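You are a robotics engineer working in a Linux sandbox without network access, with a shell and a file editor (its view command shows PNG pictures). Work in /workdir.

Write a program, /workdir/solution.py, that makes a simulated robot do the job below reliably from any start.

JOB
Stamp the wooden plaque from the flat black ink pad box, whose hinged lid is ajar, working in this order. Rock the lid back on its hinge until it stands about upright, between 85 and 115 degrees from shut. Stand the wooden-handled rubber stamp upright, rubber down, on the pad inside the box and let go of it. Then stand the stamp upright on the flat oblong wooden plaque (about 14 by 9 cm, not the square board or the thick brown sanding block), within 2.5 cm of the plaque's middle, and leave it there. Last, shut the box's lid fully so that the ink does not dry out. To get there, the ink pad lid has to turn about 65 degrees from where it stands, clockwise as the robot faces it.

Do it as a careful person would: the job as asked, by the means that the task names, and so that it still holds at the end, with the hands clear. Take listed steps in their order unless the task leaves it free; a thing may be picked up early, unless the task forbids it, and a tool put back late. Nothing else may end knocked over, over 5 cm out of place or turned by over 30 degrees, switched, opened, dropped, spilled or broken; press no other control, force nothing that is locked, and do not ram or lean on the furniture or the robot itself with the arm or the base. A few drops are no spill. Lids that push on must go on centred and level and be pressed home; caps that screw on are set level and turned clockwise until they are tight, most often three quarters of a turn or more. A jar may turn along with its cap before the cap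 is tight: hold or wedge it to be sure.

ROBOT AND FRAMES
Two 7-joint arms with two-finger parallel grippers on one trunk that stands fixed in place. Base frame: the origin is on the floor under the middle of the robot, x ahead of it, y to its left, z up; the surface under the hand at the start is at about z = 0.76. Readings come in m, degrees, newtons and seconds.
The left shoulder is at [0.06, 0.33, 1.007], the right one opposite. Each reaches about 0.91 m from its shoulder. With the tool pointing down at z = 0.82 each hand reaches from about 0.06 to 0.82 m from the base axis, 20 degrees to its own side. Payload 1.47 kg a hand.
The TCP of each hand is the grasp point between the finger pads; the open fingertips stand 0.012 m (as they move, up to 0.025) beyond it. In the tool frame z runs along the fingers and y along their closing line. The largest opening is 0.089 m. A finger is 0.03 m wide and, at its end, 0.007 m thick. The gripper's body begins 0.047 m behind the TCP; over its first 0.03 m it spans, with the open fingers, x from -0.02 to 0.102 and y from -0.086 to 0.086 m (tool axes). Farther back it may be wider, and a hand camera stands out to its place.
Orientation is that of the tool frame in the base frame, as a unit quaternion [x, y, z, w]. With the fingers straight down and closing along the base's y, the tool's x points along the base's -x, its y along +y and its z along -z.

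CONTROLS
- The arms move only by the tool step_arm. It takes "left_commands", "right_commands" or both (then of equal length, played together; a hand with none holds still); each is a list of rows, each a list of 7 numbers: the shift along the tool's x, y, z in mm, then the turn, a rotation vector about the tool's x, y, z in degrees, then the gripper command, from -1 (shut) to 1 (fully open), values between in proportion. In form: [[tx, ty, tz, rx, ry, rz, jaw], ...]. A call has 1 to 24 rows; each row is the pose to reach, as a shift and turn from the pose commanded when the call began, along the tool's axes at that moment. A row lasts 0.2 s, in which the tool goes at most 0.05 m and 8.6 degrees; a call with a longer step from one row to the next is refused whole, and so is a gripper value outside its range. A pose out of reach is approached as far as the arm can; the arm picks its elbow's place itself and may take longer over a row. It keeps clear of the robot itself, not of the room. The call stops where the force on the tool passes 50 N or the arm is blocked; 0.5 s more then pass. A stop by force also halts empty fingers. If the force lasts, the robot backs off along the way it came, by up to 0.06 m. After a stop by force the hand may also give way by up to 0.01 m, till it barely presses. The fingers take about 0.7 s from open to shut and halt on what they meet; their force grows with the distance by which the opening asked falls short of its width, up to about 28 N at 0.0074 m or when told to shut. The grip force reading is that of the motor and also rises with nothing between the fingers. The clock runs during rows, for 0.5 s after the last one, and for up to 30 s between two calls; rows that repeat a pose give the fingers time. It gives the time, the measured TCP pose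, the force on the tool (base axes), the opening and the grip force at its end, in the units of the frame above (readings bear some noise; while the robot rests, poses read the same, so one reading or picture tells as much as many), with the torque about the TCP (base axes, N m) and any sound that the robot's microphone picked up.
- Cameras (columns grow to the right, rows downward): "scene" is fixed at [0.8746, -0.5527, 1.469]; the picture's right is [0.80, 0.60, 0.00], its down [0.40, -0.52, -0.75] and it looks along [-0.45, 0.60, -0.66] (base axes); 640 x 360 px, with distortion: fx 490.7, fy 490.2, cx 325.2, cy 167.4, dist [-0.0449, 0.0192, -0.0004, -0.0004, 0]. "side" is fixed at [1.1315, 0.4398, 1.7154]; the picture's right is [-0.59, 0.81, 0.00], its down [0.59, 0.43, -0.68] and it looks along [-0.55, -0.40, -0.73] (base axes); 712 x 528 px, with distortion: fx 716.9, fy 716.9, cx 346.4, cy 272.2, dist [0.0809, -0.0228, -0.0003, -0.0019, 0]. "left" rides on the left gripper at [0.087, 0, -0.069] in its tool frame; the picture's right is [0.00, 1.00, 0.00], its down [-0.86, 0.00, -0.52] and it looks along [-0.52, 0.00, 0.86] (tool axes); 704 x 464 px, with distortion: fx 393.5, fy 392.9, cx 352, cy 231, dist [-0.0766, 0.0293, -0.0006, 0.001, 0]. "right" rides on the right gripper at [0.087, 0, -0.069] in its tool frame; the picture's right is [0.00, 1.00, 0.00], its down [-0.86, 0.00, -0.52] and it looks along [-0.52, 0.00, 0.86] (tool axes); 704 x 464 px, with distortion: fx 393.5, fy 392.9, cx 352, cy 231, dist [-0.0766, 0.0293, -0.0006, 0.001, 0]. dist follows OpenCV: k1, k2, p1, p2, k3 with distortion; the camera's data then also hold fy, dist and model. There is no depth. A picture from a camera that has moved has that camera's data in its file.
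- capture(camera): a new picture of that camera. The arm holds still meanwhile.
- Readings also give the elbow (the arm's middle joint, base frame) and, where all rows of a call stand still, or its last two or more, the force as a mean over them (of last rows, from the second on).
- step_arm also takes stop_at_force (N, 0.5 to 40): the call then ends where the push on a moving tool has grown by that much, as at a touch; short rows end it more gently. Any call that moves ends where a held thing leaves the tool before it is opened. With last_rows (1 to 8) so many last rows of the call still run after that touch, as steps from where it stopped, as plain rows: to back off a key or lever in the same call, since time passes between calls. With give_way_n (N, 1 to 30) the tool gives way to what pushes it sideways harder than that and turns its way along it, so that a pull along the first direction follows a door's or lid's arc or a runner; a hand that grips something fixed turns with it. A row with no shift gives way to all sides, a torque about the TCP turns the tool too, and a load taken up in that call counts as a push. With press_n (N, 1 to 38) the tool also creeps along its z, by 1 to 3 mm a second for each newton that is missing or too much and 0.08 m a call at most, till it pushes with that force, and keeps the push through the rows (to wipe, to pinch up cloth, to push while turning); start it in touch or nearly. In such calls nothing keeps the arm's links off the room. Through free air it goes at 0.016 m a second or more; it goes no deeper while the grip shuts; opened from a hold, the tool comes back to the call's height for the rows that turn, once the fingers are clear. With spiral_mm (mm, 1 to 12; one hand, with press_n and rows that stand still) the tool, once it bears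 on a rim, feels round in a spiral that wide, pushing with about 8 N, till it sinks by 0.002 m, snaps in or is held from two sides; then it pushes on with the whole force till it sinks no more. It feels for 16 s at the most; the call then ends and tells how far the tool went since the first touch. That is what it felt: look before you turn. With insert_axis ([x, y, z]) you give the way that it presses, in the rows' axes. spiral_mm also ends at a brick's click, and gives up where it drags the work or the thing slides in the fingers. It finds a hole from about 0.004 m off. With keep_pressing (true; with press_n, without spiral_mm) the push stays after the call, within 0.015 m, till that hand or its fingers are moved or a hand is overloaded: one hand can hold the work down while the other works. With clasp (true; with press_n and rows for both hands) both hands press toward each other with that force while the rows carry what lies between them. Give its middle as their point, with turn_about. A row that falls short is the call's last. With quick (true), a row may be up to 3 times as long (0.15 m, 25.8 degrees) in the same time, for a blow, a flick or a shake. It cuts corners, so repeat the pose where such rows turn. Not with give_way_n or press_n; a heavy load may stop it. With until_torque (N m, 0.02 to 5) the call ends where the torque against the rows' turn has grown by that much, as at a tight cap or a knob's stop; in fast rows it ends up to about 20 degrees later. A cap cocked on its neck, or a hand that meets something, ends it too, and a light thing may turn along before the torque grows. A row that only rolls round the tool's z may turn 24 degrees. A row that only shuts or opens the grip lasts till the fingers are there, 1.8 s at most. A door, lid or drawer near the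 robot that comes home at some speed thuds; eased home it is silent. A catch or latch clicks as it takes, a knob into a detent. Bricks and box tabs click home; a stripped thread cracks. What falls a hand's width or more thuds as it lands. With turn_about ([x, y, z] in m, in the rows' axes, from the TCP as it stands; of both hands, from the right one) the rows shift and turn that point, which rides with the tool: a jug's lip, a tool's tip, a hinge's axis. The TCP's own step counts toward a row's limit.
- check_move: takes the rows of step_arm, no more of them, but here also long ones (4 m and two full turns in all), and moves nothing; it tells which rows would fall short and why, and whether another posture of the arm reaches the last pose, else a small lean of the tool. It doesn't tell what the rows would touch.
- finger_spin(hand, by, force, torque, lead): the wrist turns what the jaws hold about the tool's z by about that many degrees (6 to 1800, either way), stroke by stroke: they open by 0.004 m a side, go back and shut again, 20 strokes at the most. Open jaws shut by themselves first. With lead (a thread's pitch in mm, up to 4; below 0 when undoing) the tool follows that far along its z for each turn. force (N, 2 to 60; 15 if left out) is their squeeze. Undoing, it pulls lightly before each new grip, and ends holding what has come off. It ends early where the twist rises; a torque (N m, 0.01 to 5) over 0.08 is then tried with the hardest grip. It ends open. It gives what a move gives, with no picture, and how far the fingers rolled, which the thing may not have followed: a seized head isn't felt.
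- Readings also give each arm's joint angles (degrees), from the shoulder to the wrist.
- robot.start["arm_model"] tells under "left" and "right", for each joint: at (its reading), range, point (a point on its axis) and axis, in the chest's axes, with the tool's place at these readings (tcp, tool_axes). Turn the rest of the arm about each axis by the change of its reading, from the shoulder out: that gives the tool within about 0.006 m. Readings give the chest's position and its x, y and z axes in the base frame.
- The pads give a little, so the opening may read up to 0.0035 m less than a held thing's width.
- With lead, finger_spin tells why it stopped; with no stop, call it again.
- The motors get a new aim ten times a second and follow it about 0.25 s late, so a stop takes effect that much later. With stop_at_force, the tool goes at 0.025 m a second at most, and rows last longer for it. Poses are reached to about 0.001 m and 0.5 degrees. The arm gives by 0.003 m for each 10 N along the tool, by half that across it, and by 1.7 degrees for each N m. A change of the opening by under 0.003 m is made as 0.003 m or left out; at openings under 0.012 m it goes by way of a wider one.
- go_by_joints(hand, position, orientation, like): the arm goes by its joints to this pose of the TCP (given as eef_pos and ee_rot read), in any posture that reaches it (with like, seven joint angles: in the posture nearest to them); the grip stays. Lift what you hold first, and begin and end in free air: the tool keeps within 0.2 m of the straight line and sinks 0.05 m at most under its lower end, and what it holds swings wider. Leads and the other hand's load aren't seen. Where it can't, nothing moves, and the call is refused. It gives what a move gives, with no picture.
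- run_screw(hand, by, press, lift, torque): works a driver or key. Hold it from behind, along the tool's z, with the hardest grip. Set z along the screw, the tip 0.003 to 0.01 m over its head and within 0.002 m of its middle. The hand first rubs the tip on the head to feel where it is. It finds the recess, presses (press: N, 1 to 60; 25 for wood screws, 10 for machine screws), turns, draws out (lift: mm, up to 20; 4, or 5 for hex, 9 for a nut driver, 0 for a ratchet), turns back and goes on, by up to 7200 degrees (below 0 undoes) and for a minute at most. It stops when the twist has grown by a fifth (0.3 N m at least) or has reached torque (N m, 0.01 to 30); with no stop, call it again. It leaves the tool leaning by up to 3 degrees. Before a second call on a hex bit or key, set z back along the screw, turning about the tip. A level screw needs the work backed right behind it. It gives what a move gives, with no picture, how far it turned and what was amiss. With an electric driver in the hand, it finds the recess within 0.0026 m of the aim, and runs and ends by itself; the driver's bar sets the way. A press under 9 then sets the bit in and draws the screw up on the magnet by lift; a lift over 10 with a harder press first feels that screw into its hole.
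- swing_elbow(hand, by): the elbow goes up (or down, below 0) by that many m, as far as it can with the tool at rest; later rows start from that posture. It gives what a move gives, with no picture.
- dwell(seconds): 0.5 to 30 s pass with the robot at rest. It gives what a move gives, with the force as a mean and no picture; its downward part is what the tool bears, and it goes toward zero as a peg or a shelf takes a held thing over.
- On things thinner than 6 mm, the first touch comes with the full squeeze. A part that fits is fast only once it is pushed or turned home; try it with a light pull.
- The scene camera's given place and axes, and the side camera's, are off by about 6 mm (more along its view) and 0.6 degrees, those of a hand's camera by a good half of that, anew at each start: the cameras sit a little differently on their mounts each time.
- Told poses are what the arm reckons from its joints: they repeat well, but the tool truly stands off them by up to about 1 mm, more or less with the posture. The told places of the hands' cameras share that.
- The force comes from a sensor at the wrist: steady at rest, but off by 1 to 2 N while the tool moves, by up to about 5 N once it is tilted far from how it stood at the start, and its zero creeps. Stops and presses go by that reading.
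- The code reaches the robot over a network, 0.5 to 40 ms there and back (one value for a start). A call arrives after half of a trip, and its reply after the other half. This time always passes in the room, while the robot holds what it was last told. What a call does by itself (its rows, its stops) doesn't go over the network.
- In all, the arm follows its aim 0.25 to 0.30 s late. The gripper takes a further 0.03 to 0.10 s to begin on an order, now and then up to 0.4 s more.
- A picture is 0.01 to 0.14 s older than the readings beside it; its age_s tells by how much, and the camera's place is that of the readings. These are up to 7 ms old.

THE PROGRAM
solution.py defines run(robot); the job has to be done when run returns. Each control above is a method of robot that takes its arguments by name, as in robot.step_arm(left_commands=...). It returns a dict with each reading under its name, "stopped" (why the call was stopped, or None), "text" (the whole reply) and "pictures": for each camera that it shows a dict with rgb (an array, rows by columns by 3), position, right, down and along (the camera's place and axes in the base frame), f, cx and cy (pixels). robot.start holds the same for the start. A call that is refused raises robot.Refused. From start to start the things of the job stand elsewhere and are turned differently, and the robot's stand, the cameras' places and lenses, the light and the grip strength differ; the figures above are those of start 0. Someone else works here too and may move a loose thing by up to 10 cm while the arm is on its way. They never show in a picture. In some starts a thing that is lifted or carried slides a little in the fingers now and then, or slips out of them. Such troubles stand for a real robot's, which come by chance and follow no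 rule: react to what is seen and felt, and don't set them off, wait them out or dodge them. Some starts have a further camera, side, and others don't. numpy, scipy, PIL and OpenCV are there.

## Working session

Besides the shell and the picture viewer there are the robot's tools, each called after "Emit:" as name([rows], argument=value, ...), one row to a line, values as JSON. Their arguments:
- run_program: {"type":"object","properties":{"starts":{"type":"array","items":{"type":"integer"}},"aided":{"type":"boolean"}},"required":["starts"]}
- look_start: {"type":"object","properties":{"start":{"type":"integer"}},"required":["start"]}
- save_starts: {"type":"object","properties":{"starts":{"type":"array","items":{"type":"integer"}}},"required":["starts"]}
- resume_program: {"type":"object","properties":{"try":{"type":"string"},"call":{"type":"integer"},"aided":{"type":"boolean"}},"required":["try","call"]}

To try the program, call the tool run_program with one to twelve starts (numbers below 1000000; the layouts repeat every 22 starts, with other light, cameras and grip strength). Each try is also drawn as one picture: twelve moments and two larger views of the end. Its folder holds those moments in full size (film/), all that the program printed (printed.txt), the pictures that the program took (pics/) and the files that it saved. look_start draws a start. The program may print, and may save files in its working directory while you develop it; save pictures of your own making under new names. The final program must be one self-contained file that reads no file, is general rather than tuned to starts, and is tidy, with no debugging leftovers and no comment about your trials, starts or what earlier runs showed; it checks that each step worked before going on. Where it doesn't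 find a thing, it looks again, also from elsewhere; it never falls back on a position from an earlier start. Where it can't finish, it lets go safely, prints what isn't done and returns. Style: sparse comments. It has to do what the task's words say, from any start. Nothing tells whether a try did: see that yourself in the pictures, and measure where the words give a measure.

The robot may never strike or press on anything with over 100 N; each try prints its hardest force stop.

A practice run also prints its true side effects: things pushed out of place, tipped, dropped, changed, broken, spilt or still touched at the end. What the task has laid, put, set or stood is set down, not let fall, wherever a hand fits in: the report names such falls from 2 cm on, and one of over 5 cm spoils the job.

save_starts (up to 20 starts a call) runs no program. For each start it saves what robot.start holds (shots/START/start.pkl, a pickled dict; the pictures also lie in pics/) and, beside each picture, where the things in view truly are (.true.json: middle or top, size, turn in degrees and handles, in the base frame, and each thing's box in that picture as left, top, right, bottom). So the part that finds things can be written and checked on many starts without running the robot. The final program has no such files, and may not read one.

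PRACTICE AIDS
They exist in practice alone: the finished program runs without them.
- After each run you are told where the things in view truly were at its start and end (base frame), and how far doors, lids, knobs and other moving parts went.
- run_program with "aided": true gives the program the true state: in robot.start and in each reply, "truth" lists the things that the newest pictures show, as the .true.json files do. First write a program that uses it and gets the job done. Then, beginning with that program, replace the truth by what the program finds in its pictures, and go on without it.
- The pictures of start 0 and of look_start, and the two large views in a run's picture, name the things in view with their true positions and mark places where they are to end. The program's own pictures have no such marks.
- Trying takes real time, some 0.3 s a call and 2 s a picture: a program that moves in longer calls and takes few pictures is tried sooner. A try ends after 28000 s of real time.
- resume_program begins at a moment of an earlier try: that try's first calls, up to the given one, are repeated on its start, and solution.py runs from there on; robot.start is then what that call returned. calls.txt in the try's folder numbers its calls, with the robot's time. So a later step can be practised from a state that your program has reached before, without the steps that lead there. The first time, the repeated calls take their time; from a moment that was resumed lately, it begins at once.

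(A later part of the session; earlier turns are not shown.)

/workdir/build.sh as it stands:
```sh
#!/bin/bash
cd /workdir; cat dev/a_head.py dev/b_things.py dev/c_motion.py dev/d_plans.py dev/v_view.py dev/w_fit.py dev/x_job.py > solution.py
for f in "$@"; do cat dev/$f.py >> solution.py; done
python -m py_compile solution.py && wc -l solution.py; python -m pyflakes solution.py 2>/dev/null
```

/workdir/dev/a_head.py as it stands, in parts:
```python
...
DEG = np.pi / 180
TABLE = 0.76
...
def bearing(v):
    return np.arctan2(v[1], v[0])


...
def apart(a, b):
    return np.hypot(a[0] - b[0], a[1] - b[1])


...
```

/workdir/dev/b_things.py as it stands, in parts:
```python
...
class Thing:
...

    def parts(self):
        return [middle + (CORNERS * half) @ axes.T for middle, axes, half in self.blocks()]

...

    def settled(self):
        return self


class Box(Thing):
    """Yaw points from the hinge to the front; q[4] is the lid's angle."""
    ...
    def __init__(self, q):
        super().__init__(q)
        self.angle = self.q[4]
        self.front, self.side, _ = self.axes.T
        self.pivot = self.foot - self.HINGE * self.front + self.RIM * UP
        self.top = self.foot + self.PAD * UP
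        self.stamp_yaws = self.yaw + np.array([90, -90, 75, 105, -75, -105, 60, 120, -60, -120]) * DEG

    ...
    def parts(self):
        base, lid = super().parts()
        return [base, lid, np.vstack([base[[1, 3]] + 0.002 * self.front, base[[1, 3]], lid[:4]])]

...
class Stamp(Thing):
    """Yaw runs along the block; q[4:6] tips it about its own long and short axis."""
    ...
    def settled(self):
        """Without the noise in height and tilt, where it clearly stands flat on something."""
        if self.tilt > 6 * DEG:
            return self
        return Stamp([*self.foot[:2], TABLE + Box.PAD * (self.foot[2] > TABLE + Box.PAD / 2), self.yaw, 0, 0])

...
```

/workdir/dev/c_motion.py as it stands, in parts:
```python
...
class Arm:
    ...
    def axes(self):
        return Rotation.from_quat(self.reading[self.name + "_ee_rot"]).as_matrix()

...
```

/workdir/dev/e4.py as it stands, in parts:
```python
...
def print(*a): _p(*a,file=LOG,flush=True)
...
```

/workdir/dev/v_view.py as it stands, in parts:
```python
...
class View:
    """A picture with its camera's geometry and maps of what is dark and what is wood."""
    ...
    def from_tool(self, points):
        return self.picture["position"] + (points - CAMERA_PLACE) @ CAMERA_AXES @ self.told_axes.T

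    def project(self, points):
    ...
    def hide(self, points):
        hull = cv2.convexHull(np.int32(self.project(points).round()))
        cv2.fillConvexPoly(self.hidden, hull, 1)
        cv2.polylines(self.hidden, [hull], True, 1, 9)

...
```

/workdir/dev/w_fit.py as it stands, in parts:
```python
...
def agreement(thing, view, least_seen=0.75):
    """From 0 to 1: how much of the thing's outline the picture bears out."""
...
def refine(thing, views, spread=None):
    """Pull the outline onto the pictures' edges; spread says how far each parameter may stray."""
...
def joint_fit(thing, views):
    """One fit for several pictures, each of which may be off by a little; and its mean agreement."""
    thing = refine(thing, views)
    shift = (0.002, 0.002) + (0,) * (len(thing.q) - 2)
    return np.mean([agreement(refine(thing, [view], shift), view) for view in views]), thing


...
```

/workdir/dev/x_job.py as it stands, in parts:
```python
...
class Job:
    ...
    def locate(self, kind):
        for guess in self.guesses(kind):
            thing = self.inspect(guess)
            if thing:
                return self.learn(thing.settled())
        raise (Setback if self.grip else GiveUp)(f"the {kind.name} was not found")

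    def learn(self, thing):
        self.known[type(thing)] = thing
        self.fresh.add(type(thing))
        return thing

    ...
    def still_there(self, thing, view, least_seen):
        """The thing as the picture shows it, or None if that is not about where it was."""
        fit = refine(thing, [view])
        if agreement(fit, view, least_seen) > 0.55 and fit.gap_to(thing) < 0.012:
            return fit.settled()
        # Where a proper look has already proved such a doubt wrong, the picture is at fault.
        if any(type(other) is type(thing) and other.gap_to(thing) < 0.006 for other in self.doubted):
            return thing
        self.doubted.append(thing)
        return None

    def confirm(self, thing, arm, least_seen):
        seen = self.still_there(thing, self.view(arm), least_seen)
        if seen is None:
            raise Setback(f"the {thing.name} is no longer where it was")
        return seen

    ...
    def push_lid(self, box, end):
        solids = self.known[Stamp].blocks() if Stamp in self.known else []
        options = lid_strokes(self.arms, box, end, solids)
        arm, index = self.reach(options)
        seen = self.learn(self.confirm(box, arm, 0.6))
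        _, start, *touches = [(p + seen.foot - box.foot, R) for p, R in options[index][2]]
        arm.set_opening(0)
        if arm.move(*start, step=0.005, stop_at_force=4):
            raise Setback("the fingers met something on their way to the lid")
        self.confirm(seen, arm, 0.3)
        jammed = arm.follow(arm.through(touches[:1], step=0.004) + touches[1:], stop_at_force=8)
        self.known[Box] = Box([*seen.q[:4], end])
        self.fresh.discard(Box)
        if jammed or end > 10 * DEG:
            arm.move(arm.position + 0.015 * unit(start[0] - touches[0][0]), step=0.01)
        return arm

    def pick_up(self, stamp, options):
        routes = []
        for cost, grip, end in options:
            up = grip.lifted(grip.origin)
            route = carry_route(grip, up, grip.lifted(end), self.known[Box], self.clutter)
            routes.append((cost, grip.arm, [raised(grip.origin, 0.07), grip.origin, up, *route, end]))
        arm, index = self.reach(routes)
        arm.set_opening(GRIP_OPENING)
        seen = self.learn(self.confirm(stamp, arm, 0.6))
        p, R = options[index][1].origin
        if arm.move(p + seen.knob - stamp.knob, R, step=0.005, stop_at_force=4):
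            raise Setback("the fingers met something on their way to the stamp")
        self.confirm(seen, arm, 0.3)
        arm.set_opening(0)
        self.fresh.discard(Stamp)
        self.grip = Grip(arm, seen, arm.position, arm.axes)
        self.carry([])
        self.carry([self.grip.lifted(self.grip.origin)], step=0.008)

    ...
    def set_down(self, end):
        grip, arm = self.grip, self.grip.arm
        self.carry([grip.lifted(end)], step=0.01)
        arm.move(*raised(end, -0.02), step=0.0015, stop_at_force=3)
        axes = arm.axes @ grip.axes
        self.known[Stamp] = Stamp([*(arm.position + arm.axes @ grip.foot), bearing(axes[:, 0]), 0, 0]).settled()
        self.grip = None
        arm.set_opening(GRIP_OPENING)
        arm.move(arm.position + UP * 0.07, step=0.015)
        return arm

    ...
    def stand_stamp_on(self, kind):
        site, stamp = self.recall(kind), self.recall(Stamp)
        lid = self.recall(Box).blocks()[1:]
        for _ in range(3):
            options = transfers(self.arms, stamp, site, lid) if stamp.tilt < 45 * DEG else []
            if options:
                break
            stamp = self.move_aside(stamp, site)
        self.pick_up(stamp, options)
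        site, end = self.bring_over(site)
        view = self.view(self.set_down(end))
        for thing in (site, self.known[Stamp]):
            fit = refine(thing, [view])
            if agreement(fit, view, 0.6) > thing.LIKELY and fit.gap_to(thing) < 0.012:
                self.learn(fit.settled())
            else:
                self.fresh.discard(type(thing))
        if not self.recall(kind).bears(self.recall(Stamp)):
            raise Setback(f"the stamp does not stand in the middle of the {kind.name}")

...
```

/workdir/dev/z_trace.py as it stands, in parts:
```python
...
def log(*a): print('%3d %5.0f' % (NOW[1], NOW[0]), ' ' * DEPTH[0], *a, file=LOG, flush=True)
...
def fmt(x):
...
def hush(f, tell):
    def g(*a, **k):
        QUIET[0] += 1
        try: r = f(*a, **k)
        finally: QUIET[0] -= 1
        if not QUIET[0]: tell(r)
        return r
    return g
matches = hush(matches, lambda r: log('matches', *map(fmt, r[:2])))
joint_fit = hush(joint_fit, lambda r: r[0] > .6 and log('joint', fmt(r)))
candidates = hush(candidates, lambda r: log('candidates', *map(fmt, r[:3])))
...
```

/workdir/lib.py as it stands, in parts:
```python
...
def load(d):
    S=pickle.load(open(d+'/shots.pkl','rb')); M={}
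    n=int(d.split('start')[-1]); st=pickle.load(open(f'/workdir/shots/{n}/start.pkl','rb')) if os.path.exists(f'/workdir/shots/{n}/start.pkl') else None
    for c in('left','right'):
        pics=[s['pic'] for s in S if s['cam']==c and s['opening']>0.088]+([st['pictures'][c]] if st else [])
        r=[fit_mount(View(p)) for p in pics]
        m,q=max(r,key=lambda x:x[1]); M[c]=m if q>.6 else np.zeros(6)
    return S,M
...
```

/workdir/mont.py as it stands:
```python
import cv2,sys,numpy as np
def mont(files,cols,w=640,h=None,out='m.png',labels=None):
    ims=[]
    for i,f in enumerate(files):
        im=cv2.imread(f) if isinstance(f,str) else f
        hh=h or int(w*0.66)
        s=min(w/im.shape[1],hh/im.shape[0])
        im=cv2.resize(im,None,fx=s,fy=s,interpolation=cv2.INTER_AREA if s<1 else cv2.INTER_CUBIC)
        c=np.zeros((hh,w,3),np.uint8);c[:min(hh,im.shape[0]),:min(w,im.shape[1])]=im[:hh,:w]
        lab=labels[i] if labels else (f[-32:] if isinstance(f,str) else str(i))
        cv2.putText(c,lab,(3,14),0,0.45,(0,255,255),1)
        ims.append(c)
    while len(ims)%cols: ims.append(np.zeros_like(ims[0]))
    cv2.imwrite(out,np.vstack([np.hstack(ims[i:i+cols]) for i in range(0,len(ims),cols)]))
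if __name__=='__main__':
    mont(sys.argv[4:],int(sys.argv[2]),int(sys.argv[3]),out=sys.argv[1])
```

```bash
cd /workdir; cut -c1-190 runs/008_start4/log.txt | grep -v " pic "
```

```text
  0     0  survey
 10    16  open_lid
 10    16   locate Box
 10    16    candidates Box[ 0.783 -0.145  0.76  56.508 34.586]~7mm Box[  0.782  -0.54    0.76  111.604 -11.144]~385mm Box[  0.369  -0.172   0.76  180.171 136.068]~385mm
 10    16    inspect Box[ 0.783 -0.145  0.76  56.508 34.586]~7mm
 15    47     matches (0.995 Box[ 0.78  -0.148  0.76  56.757 34.935]~3mm) (0.691 Box[  0.779  -0.149   0.76  236.688  39.748]~36mm)
 15    47     joint (0.995 Box[ 0.78  -0.148  0.76  56.756 34.932]~3mm)
 15    47     joint (0.691 Box[  0.779  -0.149   0.76  236.693  39.602]~36mm)
 15    47     joint (0.677 Box[  0.779  -0.15    0.76  236.596  65.891]~23mm)
 15    47     joint (0.995 Box[ 0.78  -0.148  0.76  56.755 34.919]~3mm)
 19    54     matches (0.836 Box[ 0.779 -0.148  0.76  56.709 34.741]~4mm) (0.563 Box[ 0.78  -0.147  0.76  56.705 57.881]~27mm)
 19    54     joint (0.915 Box[ 0.78  -0.148  0.76  56.73  34.753]~3mm)
 19    54     joint (0.697 Box[ 0.78  -0.148  0.76  56.748 40.074]~5mm)
 19    54     joint (0.915 Box[ 0.78  -0.148  0.76  56.729 34.749]~3mm)
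 19    54     -> Box[ 0.78  -0.148  0.76  56.729 34.749]~3mm
 19    54    -> Box[ 0.78  -0.148  0.76  56.729 34.749]~3mm
 19    54   push_lid Box[ 0.78  -0.148  0.76  56.729 34.749]~3mm 1.745
 22    57    still_there Box[ 0.78  -0.148  0.76  56.729 34.749]~3mm . 0.6
 22    57     agree 0.92 Box[ 0.78  -0.147  0.76  56.612 34.361]~5mm
 22    57     -> Box[ 0.78  -0.147  0.76  56.612 34.361]~5mm
 24    59    MOVED ink pad [0.779, -0.151, 0.767] 147.0 [0.733, -0.128, 0.767] 149.0
 25    63    still_there Box[ 0.78  -0.147  0.76  56.612 34.361]~55mm . 0.3
 25    63     agree 0.24 Box[ 0.781 -0.15   0.76  59.947 37.96 ]~56mm
 25    63     -> None
 25    63    !! Setback the ink pad box is no longer where it was
 25    63  clear_hands
 26    63   MOVED ink pad [0.731, -0.126, 0.767] 149.0 [0.698, -0.11, 0.767] 151.0
 27    66  open_lid
 27    66   locate Box
 27    66    inspect Box[ 0.78  -0.147  0.76  56.612 34.361]~92mm
 31    72     agree 0.12 Box[ 0.778 -0.152  0.76  59.602 34.356]~92mm
 31    72     matches (0.981 Box[ 0.699 -0.107  0.76  60.536 33.764]~4mm) (0.672 Box[  0.7    -0.11    0.76  240.612  31.559]~42mm)
 31    72     joint (0.981 Box[ 0.699 -0.107  0.76  60.537 33.759]~4mm)
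 31    72     joint (0.682 Box[  0.7    -0.11    0.76  240.578  32.283]~41mm)
 31    72     joint (0.981 Box[ 0.699 -0.107  0.76  60.534 33.756]~4mm)
 31    72     joint (0.665 Box[  0.7    -0.11    0.76  240.468  38.882]~39mm)
 31    72     joint (0.603 Box[  0.695  -0.108   0.76  240.224  66.966]~25mm)
 31    72     joint (0.622 Box[  0.69   -0.105   0.76  240.54   36.037]~42mm)
 35    76     matches (0.953 Box[ 0.7   -0.106  0.76  60.695 33.687]~5mm) (0.644 Box[ 0.7   -0.106  0.76  60.851 56.516]~26mm)
 35    76     joint (0.966 Box[ 0.699 -0.106  0.76  60.583 33.722]~4mm)
 35    76     joint (0.911 Box[ 0.699 -0.106  0.76  60.618 35.529]~5mm)
 35    76     joint (0.608 Box[  0.699  -0.109   0.76  240.41   47.219]~33mm)
 35    76     joint (0.966 Box[ 0.699 -0.106  0.76  60.581 33.715]~4mm)
 35    76     joint (0.966 Box[ 0.699 -0.106  0.76  60.584 33.727]~4mm)
 35    76     -> Box[ 0.699 -0.106  0.76  60.581 33.715]~4mm
 35    76    -> Box[ 0.699 -0.106  0.76  60.581 33.715]~4mm
 35    76   push_lid Box[ 0.699 -0.106  0.76  60.581 33.715]~4mm 1.745
 39    82    still_there Box[ 0.699 -0.106  0.76  60.581 33.715]~4mm . 0.6
 39    82     agree 0.86 Box[ 0.698 -0.106  0.76  60.386 33.11 ]~4mm
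 39    82     -> Box[ 0.698 -0.106  0.76  60.386 33.11 ]~4mm
 42    89    still_there Box[ 0.698 -0.106  0.76  60.386 33.11 ]~4mm . 0.3
 42    89     agree 0.80 Box[ 0.699 -0.106  0.76  59.309 33.234]~6mm
 42    89     -> Box[ 0.699 -0.106  0.76  59.309 33.234]~6mm
 43    89    MOVED ink pad [0.698, -0.11, 0.767] 151.0 [0.694, -0.117, 0.767] 151.0
 45    96    -> right
 45    96   locate Box
 45    96    inspect Box[  0.698  -0.106   0.76   60.386 100.   ]~12mm
 50   103     agree 0.65 Box[  0.7    -0.105   0.76   60.647 100.182]~14mm
 50   103     matches (0.791 Box[ 0.695 -0.114  0.76  60.555 91.762]~4mm) (0.688 Box[  0.695  -0.114   0.76   60.628 -16.517]~8mm)
 50   103     joint (0.791 Box[ 0.695 -0.114  0.76  60.555 91.759]~4mm)
 50   103     joint (0.693 Box[  0.695  -0.114   0.76   60.573 -14.09 ]~6mm)
 50   103     joint (0.665 Box[  0.695  -0.115   0.76  240.74  -13.932]~6mm)
 50   103     joint (0.654 Box[  0.7    -0.105   0.76   60.65  100.184]~14mm)
 54   107     matches (0.959 Box[ 0.696 -0.114  0.76  60.857 92.603]~4mm) (0.851 Box[  0.696  -0.114   0.76  240.701 -15.536]~9mm)
 54   107     joint (0.874 Box[ 0.696 -0.114  0.76  60.85  92.267]~3mm)
 54   107     joint (0.766 Box[  0.695  -0.114   0.76  240.79  -15.174]~8mm)
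 54   107     joint (0.736 Box[  0.696  -0.114   0.76   60.593 -13.729]~6mm)
 54   107     joint (0.723 Box[  0.696  -0.114   0.76  240.738 -22.896]~18mm)
 54   107     -> Box[ 0.696 -0.114  0.76  60.85  92.267]~3mm
 54   107    -> Box[ 0.696 -0.114  0.76  60.85  92.267]~3mm
 54   107  open_lid
 54   107  stand_stamp_on Box
 54   107   locate Stamp
 54   107    candidates Stamp[ 0.626  0.192  0.759 89.09  -0.107 -0.545]~3mm Stamp[  0.608  -0.522   0.791 275.859  -3.362  96.01 ]~753mm Stamp[  0.851  -0.009   0.795  88.868   4.095 111.8 
 54   107    inspect Stamp[ 0.626  0.192  0.759 89.09  -0.107 -0.545]~3mm
 57   132     matches (0.833 Stamp[ 0.626  0.196  0.761 90.753  0.305 -1.208]~3mm) (0.831 Stamp[ 0.627  0.196  0.758 90.508  0.917 -1.137]~5mm)
 57   132     joint (0.83 Stamp[ 0.627  0.196  0.758 90.564  0.85  -1.152]~4mm)
 57   132     joint (0.829 Stamp[ 0.628  0.196  0.758 90.52   0.973 -1.153]~5mm)
 64   146     matches (0.873 Stamp[ 0.626  0.193  0.756 90.498 -0.648 -1.238]~5mm) (0.845 Stamp[ 0.626  0.195  0.761 90.646 -1.133 -0.221]~2mm)
 64   146     joint (0.814 Stamp[ 0.626  0.196  0.762 90.677 -0.58  -0.504]~3mm)
 64   146     joint (0.81 Stamp[ 0.626  0.196  0.762 90.701 -0.598 -0.462]~3mm)
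 64   146     -> Stamp[ 0.626  0.196  0.762 90.677 -0.58  -0.504]~3mm
 64   146    -> Stamp[ 0.626  0.196  0.76  90.677  0.     0.   ]~2mm
 64   146   pick_up Stamp[ 0.626  0.196  0.76  90.677  0.     0.   ]~2mm .
 71   160    still_there Stamp[ 0.626  0.196  0.76  90.677  0.     0.   ]~2mm . 0.6
 71   160     agree 0.84 Stamp[ 0.625  0.196  0.759 89.679 -0.073 -1.133]~3mm
 71   160     -> Stamp[ 0.625  0.196  0.76  89.679  0.     0.   ]~2mm
 73   164    still_there Stamp[ 0.625  0.196  0.76  89.679  0.     0.   ]~2mm . 0.3
 73   164     agree 0.82 Stamp[ 0.625  0.195  0.76  89.874 -0.518 -0.764]~1mm
 73   164     -> Stamp[ 0.625  0.195  0.76  89.874  0.     0.   ]~1mm
 75   167   bring_over Box[ 0.696 -0.114  0.76  60.85  92.267]~3mm
 78   172    still_there Box[ 0.696 -0.114  0.76  60.85  92.267]~3mm . 0.3
 78   172     agree 0.56 Box[ 0.695 -0.118  0.76  64.445 92.267]~6mm
 78   172     -> Box[ 0.695 -0.118  0.76  64.445 92.267]~6mm
 78   172    -> (Box[ 0.695 -0.118  0.76  64.445 92.267]~6mm ([ 0.693 -0.119  0.833] .))
 78   172   set_down ([ 0.693 -0.119  0.833] .)
 80   176    stopped stopped in row 15 (right hand): the force on the tool changed by as mu [ 0.693 -0.119  0.833]
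 82   179    -> right
 83   179   agree 0.82 Box[ 0.694 -0.114  0.76  60.456 92.438]~3mm
 83   179   agree 0.80 Stamp[  0.696  -0.117   0.78  150.432  -0.761  -0.767]~7mm
 83   179  stand_stamp_on Plaque
 83   179   locate Plaque
 83   179    candidates Plaque[0.803 0.027 0.76  0.021]~7mm Plaque[ 0.576 -0.558  0.76  89.898]~635mm Plaque[ 0.532 -0.534  0.76  90.116]~627mm
 83   179    inspect Plaque[0.803 0.027 0.76  0.021]~7mm
 88   186     matches (0.977 Plaque[0.8   0.022 0.76  0.134]~2mm) (0.536 Plaque[0.815 0.022 0.76  0.103]~15mm)
 88   186     joint (0.972 Plaque[0.8   0.022 0.76  0.085]~2mm)
 88   186     joint (0.974 Plaque[0.809 0.022 0.76  0.104]~10mm)
 94   198     matches (0.753 Plaque[  0.8     0.021   0.76  179.867]~2mm) (0.498 Plaque[ 0.946 -0.048  0.76  62.908]~148mm)
 94   198     joint (0.849 Plaque[  0.8     0.022   0.76  180.058]~2mm)
 94   198     -> Plaque[  0.8     0.022   0.76  180.058]~2mm
 94   198    -> Plaque[  0.8     0.022   0.76  180.058]~2mm
 94   198   pick_up Stamp[  0.696  -0.117   0.774 150.432   0.      0.   ]~2mm .
101   211    still_there Stamp[  0.696  -0.117   0.774 150.432   0.      0.   ]~2mm . 0.6
101   211     agree 0.88 Stamp[  0.697  -0.117   0.78  150.624  -0.843  -0.733]~7mm
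101   211     -> Stamp[  0.697  -0.117   0.774 150.624   0.      0.   ]~2mm
103   215    still_there Stamp[  0.697  -0.117   0.774 150.624   0.      0.   ]~2mm . 0.3
103   215     agree 0.67 Stamp[  0.697  -0.118   0.774 147.158  -1.365  -0.89 ]~4mm
103   215     -> Stamp[  0.697  -0.118   0.774 147.158   0.      0.   ]~4mm
105   218   bring_over Plaque[  0.8     0.022   0.76  180.058]~2mm
108   222    still_there Plaque[  0.8     0.022   0.76  180.058]~2mm . 0.3
108   222     agree 0.97 Plaque[  0.8     0.022   0.76  179.91 ]~2mm
108   222     -> Plaque[  0.8     0.022   0.76  179.91 ]~2mm
108   222    -> (Plaque[  0.8     0.022   0.76  179.91 ]~2mm ([0.799 0.021 0.834] .))
108   222   set_down ([0.799 0.021 0.834] .)
110   226    stopped stopped in row 14 (right hand): the force on the tool changed by as mu [0.8   0.021 0.834]
112   230    -> right
113   230   agree 0.98 Plaque[  0.801   0.022   0.76  179.867]~2mm
113   230   agree 0.72 Stamp[  0.799   0.022   0.773 120.542  -0.159  -0.618]~2mm
113   230  shut_lid
113   230   push_lid Box[ 0.694 -0.114  0.76  60.456 92.438]~3mm 0.087
117   234    still_there Box[ 0.694 -0.114  0.76  60.456 92.438]~3mm . 0.6
117   234     agree 0.92 Box[ 0.695 -0.114  0.76  60.205 93.218]~4mm
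117   234     -> Box[ 0.695 -0.114  0.76  60.205 93.218]~4mm
120   240    still_there Box[ 0.695 -0.114  0.76  60.205 93.218]~4mm . 0.3
120   240     agree 0.87 Box[ 0.696 -0.114  0.76  60.297 94.031]~5mm
120   240     -> Box[ 0.696 -0.114  0.76  60.297 94.031]~5mm
122   248    -> right
123   251   stopped stopped in row 13 (right hand): the force on the tool changed by as mu [ 0.698 -0.109  0.802]
123   251   heard thud
123   251   locate Box
123   251    inspect Box[ 0.695 -0.114  0.76  60.205  0.   ]~4mm
128   259     agree 0.91 Box[ 0.695 -0.113  0.76  60.635 -1.67 ]~5mm
128   259     -> Box[ 0.695 -0.113  0.76  60.635 -1.67 ]~5mm
128   259    -> Box[ 0.695 -0.113  0.76  60.635 -1.67 ]~5mm
128   259  check_stamp
128   259   locate Plaque
128   259    inspect Plaque[  0.801   0.022   0.76  179.867]~2mm
132   262     agree 0.98 Plaque[  0.8     0.022   0.76  180.085]~2mm
132   262     -> Plaque[  0.8     0.022   0.76  180.085]~2mm
132   262    -> Plaque[  0.8     0.022   0.76  180.085]~2mm
132   262   locate Stamp
132   262    inspect Stamp[  0.799   0.022   0.774 120.542   0.      0.   ]~1mm
135   263     agree 0.72 Stamp[  0.802   0.022   0.773 121.428   0.093  -0.649]~3mm
135   263     -> Stamp[  0.802   0.022   0.773 121.428   0.093  -0.649]~3mm
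135   263    -> Stamp[  0.802   0.022   0.774 121.428   0.      0.   ]~2mm
135   263  clear_hands
139   270  mounts {'left': np.float64(0.98), 'right': np.float64(1.0)}
```

```bash
cd /workdir; python - <<'E'
s=open('dev/b_things.py').read()
s=s.replace("        self.angle = self.q[4]\n","        self.angle = self.q[4] = max(0, self.q[4])\n")
s=s.replace("    def settled(self):\n        return self\n","    def settled(self, others):\n        return self\n")
a=s.index('    def settled(self):\n        """Without'); b=s.index("    def parts(self):",a)
s=s[:a]+'''    def settled(self, others):
        """Without the noise in height and tilt, where it clearly stands flat on something."""
        if self.tilt > 6 * DEG:
            return self
        over = any(apart(self.foot, other.foot) < 0.07 for other in others if not isinstance(other, Stamp))
        level = Box.PAD if self.foot[2] > TABLE + (0.006 if over else 0.011) else 0
        return Stamp([*self.foot[:2], TABLE + level, self.yaw, 0, 0])

'''+s[b:]
open('dev/b_things.py','w').write(s)
s=open('dev/w_fit.py').read()
s=s.replace('''    return np.mean([agreement(refine(thing, [view], shift), view) for view in views]), thing
''','''    fits = [refine(thing, [view], shift) for view in views]
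    score = np.mean([agreement(fit, view) for fit, view in zip(fits, views)])
    return score - 20 * max(0, apart(fits[0].foot, fits[-1].foot) - 0.006), type(thing)(np.mean([f.q for f in fits], axis=0))
''')
open('dev/w_fit.py','w').write(s)
s=open('dev/x_job.py').read()
s=s.replace("return self.learn(thing.settled())","return self.learn(thing)")
s=s.replace('''        self.known[type(thing)] = thing
        self.fresh''','''        thing = self.known[type(thing)] = thing.settled(self.known.values())
        self.fresh''')
s=s.replace("            return fit.settled()\n","            return self.learn(fit)\n")
s=s.replace("self.learn(self.confirm(box, arm, 0.6))","self.confirm(box, arm, 0.6)").replace("self.learn(self.confirm(stamp, arm, 0.6))","self.confirm(stamp, arm, 0.6)")
s=s.replace("self.learn(fit.settled())","self.learn(fit)")
s=s.replace("        self.known[Stamp] = Stamp([*(arm.position + arm.axes @ grip.foot), bearing(axes[:, 0]), 0, 0]).settled()\n",
"        self.known[Stamp] = Stamp([*(arm.position + arm.axes @ grip.foot), bearing(axes[:, 0]), 0, 0])\n")
open('dev/x_job.py','w').write(s)
s=open('dev/z_trace.py').read()
s=s.replace("joint_fit = hush(joint_fit, lambda r: r[0] > .6 and log('joint', fmt(r)))","joint_fit = hush(joint_fit, lambda r: r[0] > .6 and log('joint %.2f' % r[0], fmt(r[1])))")
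open('dev/z_trace.py','w').write(s)
E
./build.sh z_trace
```

```text
1300 solution.py
```

Emit:
run_program(starts=[0,1,2,7,10,15], aided=true)

```text
start 0: the program ran to its end; ended at 307 s after 167 calls; force stops 0; side effects: none; picture: runs/009_start0/film.png
truly, at the start (base frame, m): ink pad lid middle [0.453, -0.165, 0.797], turned to 34.8 degrees (shut 0.0, open 180.0); rubber stamp middle [0.605, 0.152, 0.794], turned -90.0 degrees; ink pad middle [0.456, -0.157, 0.767], turned 161.0 degrees; wooden plaque top [0.75, 0.02, 0.774], turned 0.0 degrees; paint brush middle [0.5, -0.45, 0.767], turned 0.0 degrees; square base board middle [0.5, -0.55, 0.766], turned 0.0 degrees; index card middle [0.735, -0.406, 0.76], turned 0.0 degrees; spring clamp middle [0.732, -0.504, 0.773], turned 21.0 degrees; stir stick middle [0.738, -0.328, 0.761], turned 14.0 degrees; small wooden block middle [0.7, 0.14, 0.765], turned -12.0 degrees; small wooden block middle [0.705, 0.245, 0.765], turned 80.0 degrees; small wooden block middle [0.738, 0.175, 0.765], turned 8.0 degrees; pencil middle [0.75, -0.63, 0.764], turned 12.0 degrees; wooden plaque middle [0.75, 0.02, 0.767], turned 0.0 degrees; wooden finial middle [0.79, 0.24, 0.785], turned 0.0 degrees; small wooden block middle [0.795, 0.135, 0.765], turned 30.0 degrees
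truly, at the end (base frame, m): ink pad lid middle [0.456, -0.156, 0.777], turned to -0.0 degrees (shut 0.0, open 180.0); rubber stamp middle [0.752, 0.019, 0.808], turned -150.0 degrees; ink pad middle [0.456, -0.158, 0.767], turned 161.0 degrees; wooden plaque top [0.75, 0.02, 0.774], turned 0.0 degrees; square base board middle [0.5, -0.55, 0.766], turned 0.0 degrees; adhesive tube cap middle [0.437, 0.647, 0.779], turned -9.0 degrees; wooden slat middle [0.55, 0.619, 0.773], turned 101.0 degrees; paint brush middle [0.5, -0.45, 0.767], turned 0.0 degrees; craft adhesive tube middle [0.446, 0.709, 0.771], turned -9.0 degrees; candle holder middle [0.699, 0.573, 0.822], turned 0.0 degrees; round glass plate middle [0.701, 0.57, 0.762], turned 0.0 degrees; spring clamp middle [0.732, -0.504, 0.773], turned 21.0 degrees; pencil middle [0.75, -0.63, 0.764], turned 12.0 degrees; wooden slat middle [0.735, 0.715, 0.773], turned -5.0 degrees; wooden slat middle [0.721, 0.737, 0.773], turned -5.0 degrees; index card middle [0.735, -0.406, 0.76], turned 0.0 degrees
truly, parts that move: ink pad lid turns from 0 (shut) to 180 (open) degrees: 34.8 at the start, -0 to 100.7 on the way, -0 at the end; battery candle button slides from 0 (shut) to 3 (open) mm: -0 at the start, -0 to -0 on the way, -0 at the end
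calls 167 pics 38 sim 307 cpu 86 ['99:the stamp does not stand in the middle of the plaque']

start 1: the program ran to its end; ended at 280 s after 144 calls; force stops 0; side effects: none; picture: runs/009_start1/film.png
truly, at the start (base frame, m): ink pad lid middle [0.453, -0.328, 0.797], turned to 34.8 degrees (shut 0.0, open 180.0); rubber stamp middle [0.55, 0.177, 0.794], turned -90.0 degrees; ink pad middle [0.455, -0.32, 0.767], turned 168.0 degrees; wooden plaque top [0.75, 0.02, 0.774], turned 0.0 degrees; paint brush middle [0.5, -0.45, 0.767], turned 0.0 degrees; square base board middle [0.5, -0.55, 0.766], turned 0.0 degrees; spring clamp middle [0.732, -0.504, 0.773], turned 21.0 degrees; index card middle [0.735, -0.406, 0.76], turned 0.0 degrees; small wooden block middle [0.7, 0.14, 0.765], turned -12.0 degrees; wooden plaque middle [0.75, 0.02, 0.767], turned 0.0 degrees; stir stick middle [0.738, -0.328, 0.761], turned 14.0 degrees; pencil middle [0.75, -0.63, 0.764], turned 12.0 degrees; small wooden block middle [0.738, 0.175, 0.765], turned 8.0 degrees
truly, at the end (base frame, m): ink pad lid middle [0.455, -0.319, 0.777], turned to -0.0 degrees (shut 0.0, open 180.0); rubber stamp middle [0.75, 0.02, 0.808], turned 15.0 degrees; ink pad middle [0.454, -0.32, 0.767], turned 168.0 degrees; wooden plaque top [0.75, 0.02, 0.774], turned 0.0 degrees; adhesive tube cap middle [0.437, 0.647, 0.779], turned -9.0 degrees; square base board middle [0.5, -0.55, 0.766], turned 0.0 degrees; wooden slat middle [0.55, 0.619, 0.773], turned 101.0 degrees; paint brush middle [0.5, -0.45, 0.767], turned 0.0 degrees; craft adhesive tube middle [0.446, 0.709, 0.771], turned -9.0 degrees; candle holder middle [0.699, 0.573, 0.822], turned 0.0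 degrees; round glass plate middle [0.701, 0.57, 0.762], turned 0.0 degrees; spring clamp middle [0.732, -0.504, 0.773], turned 21.0 degrees; pencil middle [0.75, -0.63, 0.764], turned 12.0 degrees; index card middle [0.735, -0.406, 0.76], turned 0.0 degrees; wooden slat middle [0.735, 0.715, 0.773], turned -5.0 degrees; wooden slat middle [0.721, 0.737, 0.773], turned -5.0 degrees
truly, parts that move: ink pad lid turns from 0 (shut) to 180 (open) degrees: 34.8 at the start, -0 to 99.1 on the way, -0 at the end; battery candle button slides from 0 (shut) to 3 (open) mm: -0 at the start, -0 to -0 on the way, -0 at the end
calls 144 pics 29 sim 280 cpu 69 []

start 2: the program ran to its end; ended at 284 s after 143 calls; force stops 0; side effects: none; picture: runs/009_start2/film.png
truly, at the start (base frame, m): ink pad lid middle [0.665, -0.317, 0.797], turned to 34.8 degrees (shut 0.0, open 180.0); rubber stamp middle [0.493, 0.058, 0.794], turned -90.0 degrees; ink pad middle [0.669, -0.324, 0.767], turned 33.0 degrees; wooden plaque top [0.7, -0.08, 0.774], turned 0.0 degrees; paint brush middle [0.45, -0.55, 0.767], turned 0.0 degrees; small wooden block middle [0.65, 0.04, 0.765], turned -12.0 degrees; stir stick middle [0.688, -0.428, 0.761], turned 14.0 degrees; index card middle [0.685, -0.506, 0.76], turned 0.0 degrees; square base board middle [0.45, -0.65, 0.766], turned 0.0 degrees; small wooden block middle [0.655, 0.145, 0.765], turned 80.0 degrees; small wooden block middle [0.688, 0.075, 0.765], turned 8.0 degrees; spring clamp middle [0.682, -0.604, 0.773], turned 21.0 degrees; wooden finial middle [0.74, 0.14, 0.785], turned 0.0 degrees; wooden plaque middle [0.7, -0.08, 0.767], turned 0.0 degrees; small wooden block middle [0.745,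 0.035, 0.765], turned 30.0 degrees; lid middle [0.845, -0.27, 0.832], turned -90.0 degrees
truly, at the end (base frame, m): ink pad lid middle [0.589, -0.361, 0.777], turned to -0.0 degrees (shut 0.0, open 180.0); rubber stamp middle [0.7, -0.08, 0.808], turned -135.0 degrees; ink pad middle [0.588, -0.36, 0.767], turned 30.0 degrees; wooden plaque top [0.7, -0.08, 0.774], turned 0.0 degrees; adhesive tube cap middle [0.387, 0.547, 0.779], turned -9.0 degrees; paint brush middle [0.45, -0.55, 0.767], turned 0.0 degrees; wooden slat middle [0.5, 0.519, 0.773], turned 101.0 degrees; craft adhesive tube middle [0.396, 0.609, 0.771], turned -9.0 degrees; square base board middle [0.45, -0.65, 0.766], turned 0.0 degrees; candle holder middle [0.649, 0.473, 0.822], turned 0.0 degrees; round glass plate middle [0.651, 0.47, 0.762], turned 0.0 degrees; spring clamp middle [0.682, -0.604, 0.773], turned 21.0 degrees; wooden slat middle [0.671, 0.637, 0.773], turned -5.0 degrees; wooden slat middle [0.685, 0.615, 0.773], turned -5.0 degrees; index card middle [0.685, -0.506, 0.76], turned 0.0 degrees; stir stick middle [0.688, -0.428, 0.761], turned 14.0 degrees
truly, parts that move: ink pad lid turns from 0 (shut) to 180 (open) degrees: 34.8 at the start, -0 to 98.4 on the way, -0 at the end; battery candle button slides from 0 (shut) to 3 (open) mm: -0 at the start, -0 to -0 on the way, -0 at the end
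calls 143 pics 31 sim 284 cpu 66 ['29:the ink pad box is no longer where it was']

start 7: the program ran to its end; ended at 263 s after 143 calls; force stops 0; side effects: none; picture: runs/009_start7/film.png
truly, at the start (base frame, m): ink pad lid middle [0.756, -0.279, 0.797], turned to 34.8 degrees (shut 0.0, open 180.0); rubber stamp middle [0.648, 0.157, 0.794], turned -90.0 degrees; ink pad middle [0.752, -0.286, 0.767], turned -23.0 degrees; wooden plaque top [0.75, -0.03, 0.774], turned 0.0 degrees; paint brush middle [0.5, -0.5, 0.767], turned 0.0 degrees; small wooden block middle [0.7, 0.09, 0.765], turned -12.0 degrees
truly, at the end (base frame, m): ink pad lid middle [0.753, -0.287, 0.777], turned to -0.0 degrees (shut 0.0, open 180.0); rubber stamp middle [0.751, -0.03, 0.808], turned -30.0 degrees; ink pad middle [0.753, -0.286, 0.767], turned -23.0 degrees; wooden plaque top [0.75, -0.03, 0.774], turned 0.0 degrees; adhesive tube cap middle [0.437, 0.597, 0.779], turned -9.0 degrees; square base board middle [0.5, -0.6, 0.766], turned 0.0 degrees; paint brush middle [0.5, -0.5, 0.767], turned 0.0 degrees; wooden slat middle [0.55, 0.569, 0.773], turned 101.0 degrees; craft adhesive tube middle [0.446, 0.659, 0.771], turned -9.0 degrees; candle holder middle [0.699, 0.523, 0.822], turned 0.0 degrees; round glass plate middle [0.701, 0.52, 0.762], turned 0.0 degrees; spring clamp middle [0.732, -0.554, 0.773], turned 21.0 degrees; wooden slat middle [0.721, 0.687, 0.773], turned -5.0 degrees; wooden slat middle [0.735, 0.665, 0.773], turned -5.0 degrees; index card middle [0.735, -0.456, 0.76], turned 0.0 degrees; pencil middle [0.75, -0.68, 0.764], turned 12.0 degrees
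truly, parts that move: ink pad lid turns from 0 (shut) to 180 (open) degrees: 34.8 at the start, -0 to 99.4 on the way, -0 at the end; battery candle button slides from 0 (shut) to 3 (open) mm: -0 at the start, -0 to -0 on the way, -0 at the end
calls 143 pics 32 sim 263 cpu 71 ['85:the stamp is no longer where it was']

start 10: the program ran to its end; ended at 330 s after 166 calls; force stops 0; side effects: none; picture: runs/009_start10/film.png
truly, at the start (base frame, m): ink pad lid middle [0.53, -0.353, 0.797], turned to 34.8 degrees (shut 0.0, open 180.0); rubber stamp middle [0.588, 0.15, 0.794], turned -90.0 degrees; ink pad middle [0.53, -0.345, 0.767], turned -178.0 degrees; wooden plaque top [0.75, -0.03, 0.774], turned 0.0 degrees; paint brush middle [0.5, -0.5, 0.767], turned 0.0 degrees; square base board middle [0.5, -0.6, 0.766], turned 0.0 degrees; small wooden block middle [0.7, 0.09, 0.765], turned -12.0 degrees; wooden plaque middle [0.75, -0.03, 0.767], turned 0.0 degrees; small wooden block middle [0.738, 0.125, 0.765], turned 8.0 degrees; small wooden block middle [0.705, 0.195, 0.765], turned 80.0 degrees; small wooden block middle [0.795, 0.085, 0.765], turned 30.0 degrees; spring clamp middle [0.732, -0.554, 0.773], turned 21.0 degrees; index card middle [0.735, -0.456, 0.76], turned 0.0 degrees; wooden finial middle [0.79, 0.19, 0.785], turned 0.0 degrees; stir stick middle [0.738, -0.378, 0.761], turned 14.0 degrees
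truly, at the end (base frame, m): ink pad lid middle [0.53, -0.344, 0.777], turned to -0.0 degrees (shut 0.0, open 180.0); rubber stamp middle [0.75, -0.03, 0.808], turned 151.0 degrees; ink pad middle [0.53, -0.346, 0.767], turned -178.0 degrees; wooden plaque top [0.75, -0.03, 0.774], turned 0.0 degrees; adhesive tube cap middle [0.437, 0.597, 0.779], turned -9.0 degrees; square base board middle [0.5, -0.6, 0.766], turned 0.0 degrees; paint brush middle [0.5, -0.5, 0.767], turned 0.0 degrees; wooden slat middle [0.55, 0.569, 0.773], turned 101.0 degrees; craft adhesive tube middle [0.446, 0.659, 0.771], turned -9.0 degrees; candle holder middle [0.699, 0.523, 0.822], turned 0.0 degrees; round glass plate middle [0.701, 0.52, 0.762], turned 0.0 degrees; spring clamp middle [0.732, -0.554, 0.773], turned 21.0 degrees; wooden slat middle [0.721, 0.687, 0.773], turned -5.0 degrees; wooden slat middle [0.735, 0.665, 0.773], turned -5.0 degrees; index card middle [0.735, -0.456, 0.76], turned 0.0 degrees; pencil middle [0.75, -0.68, 0.764], turned 12.0 degrees
truly, parts that move: ink pad lid turns from 0 (shut) to 180 (open) degrees: 34.8 at the start, -0 to 99.1 on the way, -0 at the end; battery candle button slides from 0 (shut) to 3 (open) mm: -0 at the start, -0 to -0 on the way, -0 at the end
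calls 166 pics 34 sim 330 cpu 75 ['92:the stamp is not held by its knob']

start 15: the program ran to its end; ended at 302 s after 162 calls; force stops 0; side effects: none; picture: runs/009_start15/film.png
truly, at the start (base frame, m): ink pad lid middle [0.509, 0.092, 0.797], turned to 34.8 degrees (shut 0.0, open 180.0); rubber stamp middle [0.663, 0.17, 0.794], turned -90.0 degrees; ink pad middle [0.517, 0.089, 0.767], turned 74.0 degrees; wooden plaque top [0.8, 0.02, 0.774], turned 0.0 degrees; wooden plaque middle [0.8, 0.02, 0.767], turned 0.0 degrees
truly, at the end (base frame, m): ink pad lid middle [0.516, 0.09, 0.777], turned to -0.0 degrees (shut 0.0, open 180.0); rubber stamp middle [0.799, 0.02, 0.808], turned -120.0 degrees; ink pad middle [0.515, 0.09, 0.767], turned 74.0 degrees; wooden plaque top [0.8, 0.02, 0.774], turned 0.0 degrees; adhesive tube cap middle [0.487, 0.647, 0.779], turned -9.0 degrees; square base board middle [0.55, -0.55, 0.766], turned 0.0 degrees; paint brush middle [0.55, -0.45, 0.767], turned 0.0 degrees; craft adhesive tube middle [0.496, 0.709, 0.771], turned -9.0 degrees; wooden slat middle [0.6, 0.619, 0.773], turned 101.0 degrees; candle holder middle [0.749, 0.573, 0.822], turned 0.0 degrees; round glass plate middle [0.751, 0.57, 0.762], turned 0.0 degrees; spring clamp middle [0.782, -0.504, 0.773], turned 21.0 degrees
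truly, parts that move: ink pad lid turns from 0 (shut) to 180 (open) degrees: 34.8 at the start, -0 to 100 on the way, -0 at the end; battery candle button slides from 0 (shut) to 3 (open) mm: -0 at the start, -0 to -0 on the way, -0 at the end
calls 162 pics 38 sim 302 cpu 79 ['80:the stamp does not stand in the middle of the ink pad box']
```

```bash
cd /workdir; cat > lg.sh <<'E'
#!/bin/bash
# lg.sh run from to
awk -v a=$2 -v b=$3 '$1>=a && $1<=b' runs/$1/log.txt | grep -v " joint \| inspect \| still_there " | sed 's/  */ /g; s/\[ /[/g; s/\([0-9]\.[0-9][0-9][0-9]\) 0\. 0\. \]/\1]/' | cut -c1-${4:-130}
E
chmod +x lg.sh; ./lg.sh 009_start0 88 99; echo; ./lg.sh 009_start7 83 90; echo; ./lg.sh 009_start10 88 100; echo;  ./lg.sh 009_start15 66 80
```

```text
 88 186 stopped stopped in row 3 (left hand): the force on the tool changed by as much [0.751 0.018 0.851]
 90 189 -> left
 91 189 pic 21 left
 91 189 agree 0.96 Plaque[0.752 0.018 0.76 0.094]~3mm
 91 189 agree 0.23 Stamp[0.752 0.017 0.793 32.001 -4.648 -0.207]~29mm
 91 189 locate Stamp
 96 194 pic 22 left
 96 194 agree 0.32 Stamp[0.755 0.018 0.79 32.013 -3.331 -1.669]~29mm
 96 194 matches (0.689 Stamp[0.739 0.003 0.772 36.887 -0.116 -0.415]~5mm) (0.684 Stamp[0.741 0.002 0.766 36.758 0.195 -0.053]~11mm
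 99 200 pic 23 left
 99 200 matches (0.785 Stamp[0.737 -0.002 0.768 36.336 0.456 0.249]~10mm) (0.779 Stamp[0.736 -0.001 0.77 36.173 0.034 0.3 ]~8mm)
 99 200 -> Stamp[0.737 0.001 0.773 36.18 0.028 0.46 ]~5mm
 99 200 -> Stamp[0.737 0.001 0.774 36.18 0. 0. ]~4mm
 99 200 !! Setback the stamp does not stand in the middle of the plaque
 99 200 clear_hands

 83 175 pic 17 right
 83 175 agree 0.91 Stamp[0.753 -0.288 0.776 156.978 0.592 -0.289]~3mm
 83 175 -> Stamp[0.753 -0.288 0.774 156.978]~1mm
 85 178 pic 18 right
 85 178 agree 0.45 Stamp[0.753 -0.288 0.775 157.122 -0.098 0.409]~1mm
 85 178 -> None
 85 178 !! Setback the stamp is no longer where it was
 85 178 clear_hands
 87 181 stand_stamp_on Plaque
 87 181 locate Plaque

 88 204 pic 18 right
 88 204 agree 0.76 Stamp[0.529 -0.343 0.777 2.91 0.623 0.441]~3mm
 88 204 -> Stamp[0.529 -0.343 0.774 2.91 0. 0. ]~2mm
 90 207 bring_over Plaque[0.749 -0.03 0.76 0.073]~1mm
 92 212 stopped stopped in row 23 (right hand): the held thing left the tool; the comm [0.747 -0.03 0.852]
 92 212 !! Setback the stamp is not held by its knob
 92 212 clear_hands
 94 215 stand_stamp_on Plaque
 94 215 locate Plaque
 98 219 pic 19 right
 98 219 agree 0.80 Plaque[0.749 -0.03 0.76 0.128]~1mm
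 98 219 matches (0.802 Plaque[0.749 -0.03 0.76 180.119]~1mm) (0.494 Plaque[0.914 -0.076 0.76 64.267]~170mm)

 66 166 pic 16 left
 66 166 agree 0.95 Box[0.515 0.089 0.76 344.086 110.944]~14mm
 66 166 -> Box[0.516 0.088 0.76 343.705 99.597]~2mm
 66 166 -> (Box[0.516 0.088 0.76 343.705 99.597]~2mm ([0.516 0.088 0.833] .))
 66 166 set_down ([0.516 0.088 0.833] .)
 68 168 stopped stopped in row 3 (left hand): the force on the tool changed by as much [0.517 0.088 0.851]
 70 171 -> left
 71 171 pic 17 left
 71 171 agree 0.75 Box[0.514 0.088 0.76 344.036 96.171]~5mm
 71 171 agree 0.35 Stamp[0.517 0.088 0.792 68.045 9.694 2.137]~31mm
 71 171 locate Stamp
 77 179 pic 18 right
 77 179 agree 0.16 Stamp[0.512 0.087 0.792 65.646 3.685 4.342]~28mm
 77 179 matches (0.859 Stamp[0.508 0.071 0.777 67.744 -1.177 -0.539]~4mm) (0.753 Stamp[0.51 0.07 0.771 67.566 0.295 -0.478]~5mm)
 80 185 pic 19 right
 80 185 matches (0.83 Stamp[0.508 0.068 0.77 66.905 0.109 -0.804]~5mm) (0.824 Stamp[0.508 0.069 0.773 67.657 -0.456 -0.561]~2mm)
 80 185 -> Stamp[0.508 0.07 0.776 68.445 -0.782 -0.15 ]~2mm
 80 185 -> Stamp[0.508 0.07 0.774 68.445]~2mm
 80 185 !! Setback the stamp does not stand in the middle of the ink pad box
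 80 185 clear_hands
```

```bash
cd /workdir; cat > sp.py <<'E'
exec(open('lib.py').read())
def shots(run):
    S=pickle.load(open(f'runs/{run}/shots.pkl','rb'))
    return S
def sview(s,hide=True):
    p=dict(s['pic']); p['rgb']=cv2.imdecode(p['rgb'],1); v=View(p,s['mount'],s['opening'])
    if hide and s['held'] is not None:
        for part in s['held']: v.hide(v.from_tool(part))
    return v
if __name__=='__main__':
    ims=[];lab=[]
    for a in sys.argv[1:]:
        run,idx=a.split(':'); S=shots(run)
        for i in map(int,idx.split(',')):
            s=S[i]; v=sview(s); im=v.picture['rgb'][:,:,::-1].copy()
            if s['held'] is not None:
                for part in s['held']: cv2.polylines(im,[cv2.convexHull(np.int32(v.project(v.from_tool(part))))],True,(0,0,255),1)
            ims.append(im); lab.append(f'{run[4:]} #{i} {s["opening"]}')
            st=s['truth'].get('rubber stamp'); print(lab[-1],st and (st['centre'],st['tilt']))
    mont(ims,3,560,370,'m.png',lab)
E
python sp.py 009_start0:19,20 009_start15:12,13,16 009_start7:18; ./lg.sh 009_start15 52 65
```

```text
start0 #19 0.0559 ([0.449, -0.153, 0.808], 0)
start0 #20 0.0255 ([0.743, 0.014, 0.816], 20)
start15 #12 0.0557 ([0.663, 0.17, 0.794], 0)
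start15 #13 0.0264 ([0.518, 0.09, 0.826], 0)
start15 #16 0.0255 ([0.512, 0.083, 0.816], 20)
start7 #18 0.0559 ([0.753, -0.287, 0.808], 0)
 54 143 pic 13 left
 54 143 agree 0.95 Box[0.515 0.089 0.76 344.076 109.367]~12mm
 54 143 -> None
 54 143 locate Box
 58 147 pic 14 left
 58 147 agree 0.83 Box[0.516 0.09 0.76 344.012 99.365]~1mm
 58 147 matches (0.831 Box[0.516 0.09 0.76 344.012 99.365]~1mm) (0.678 Box[0.514 0.092 0.76 163.642 7.636]~15mm)
 62 156 pic 15 left
 62 156 matches (0.823 Box[0.516 0.086 0.76 343.873 99.82 ]~4mm) (0.642 Box[0.487 0.094 0.76 164.042 95.893]~73mm)
 62 156 -> Box[0.516 0.088 0.76 343.705 99.597]~2mm
 62 156 -> Box[0.516 0.088 0.76 343.705 99.597]~2mm
```

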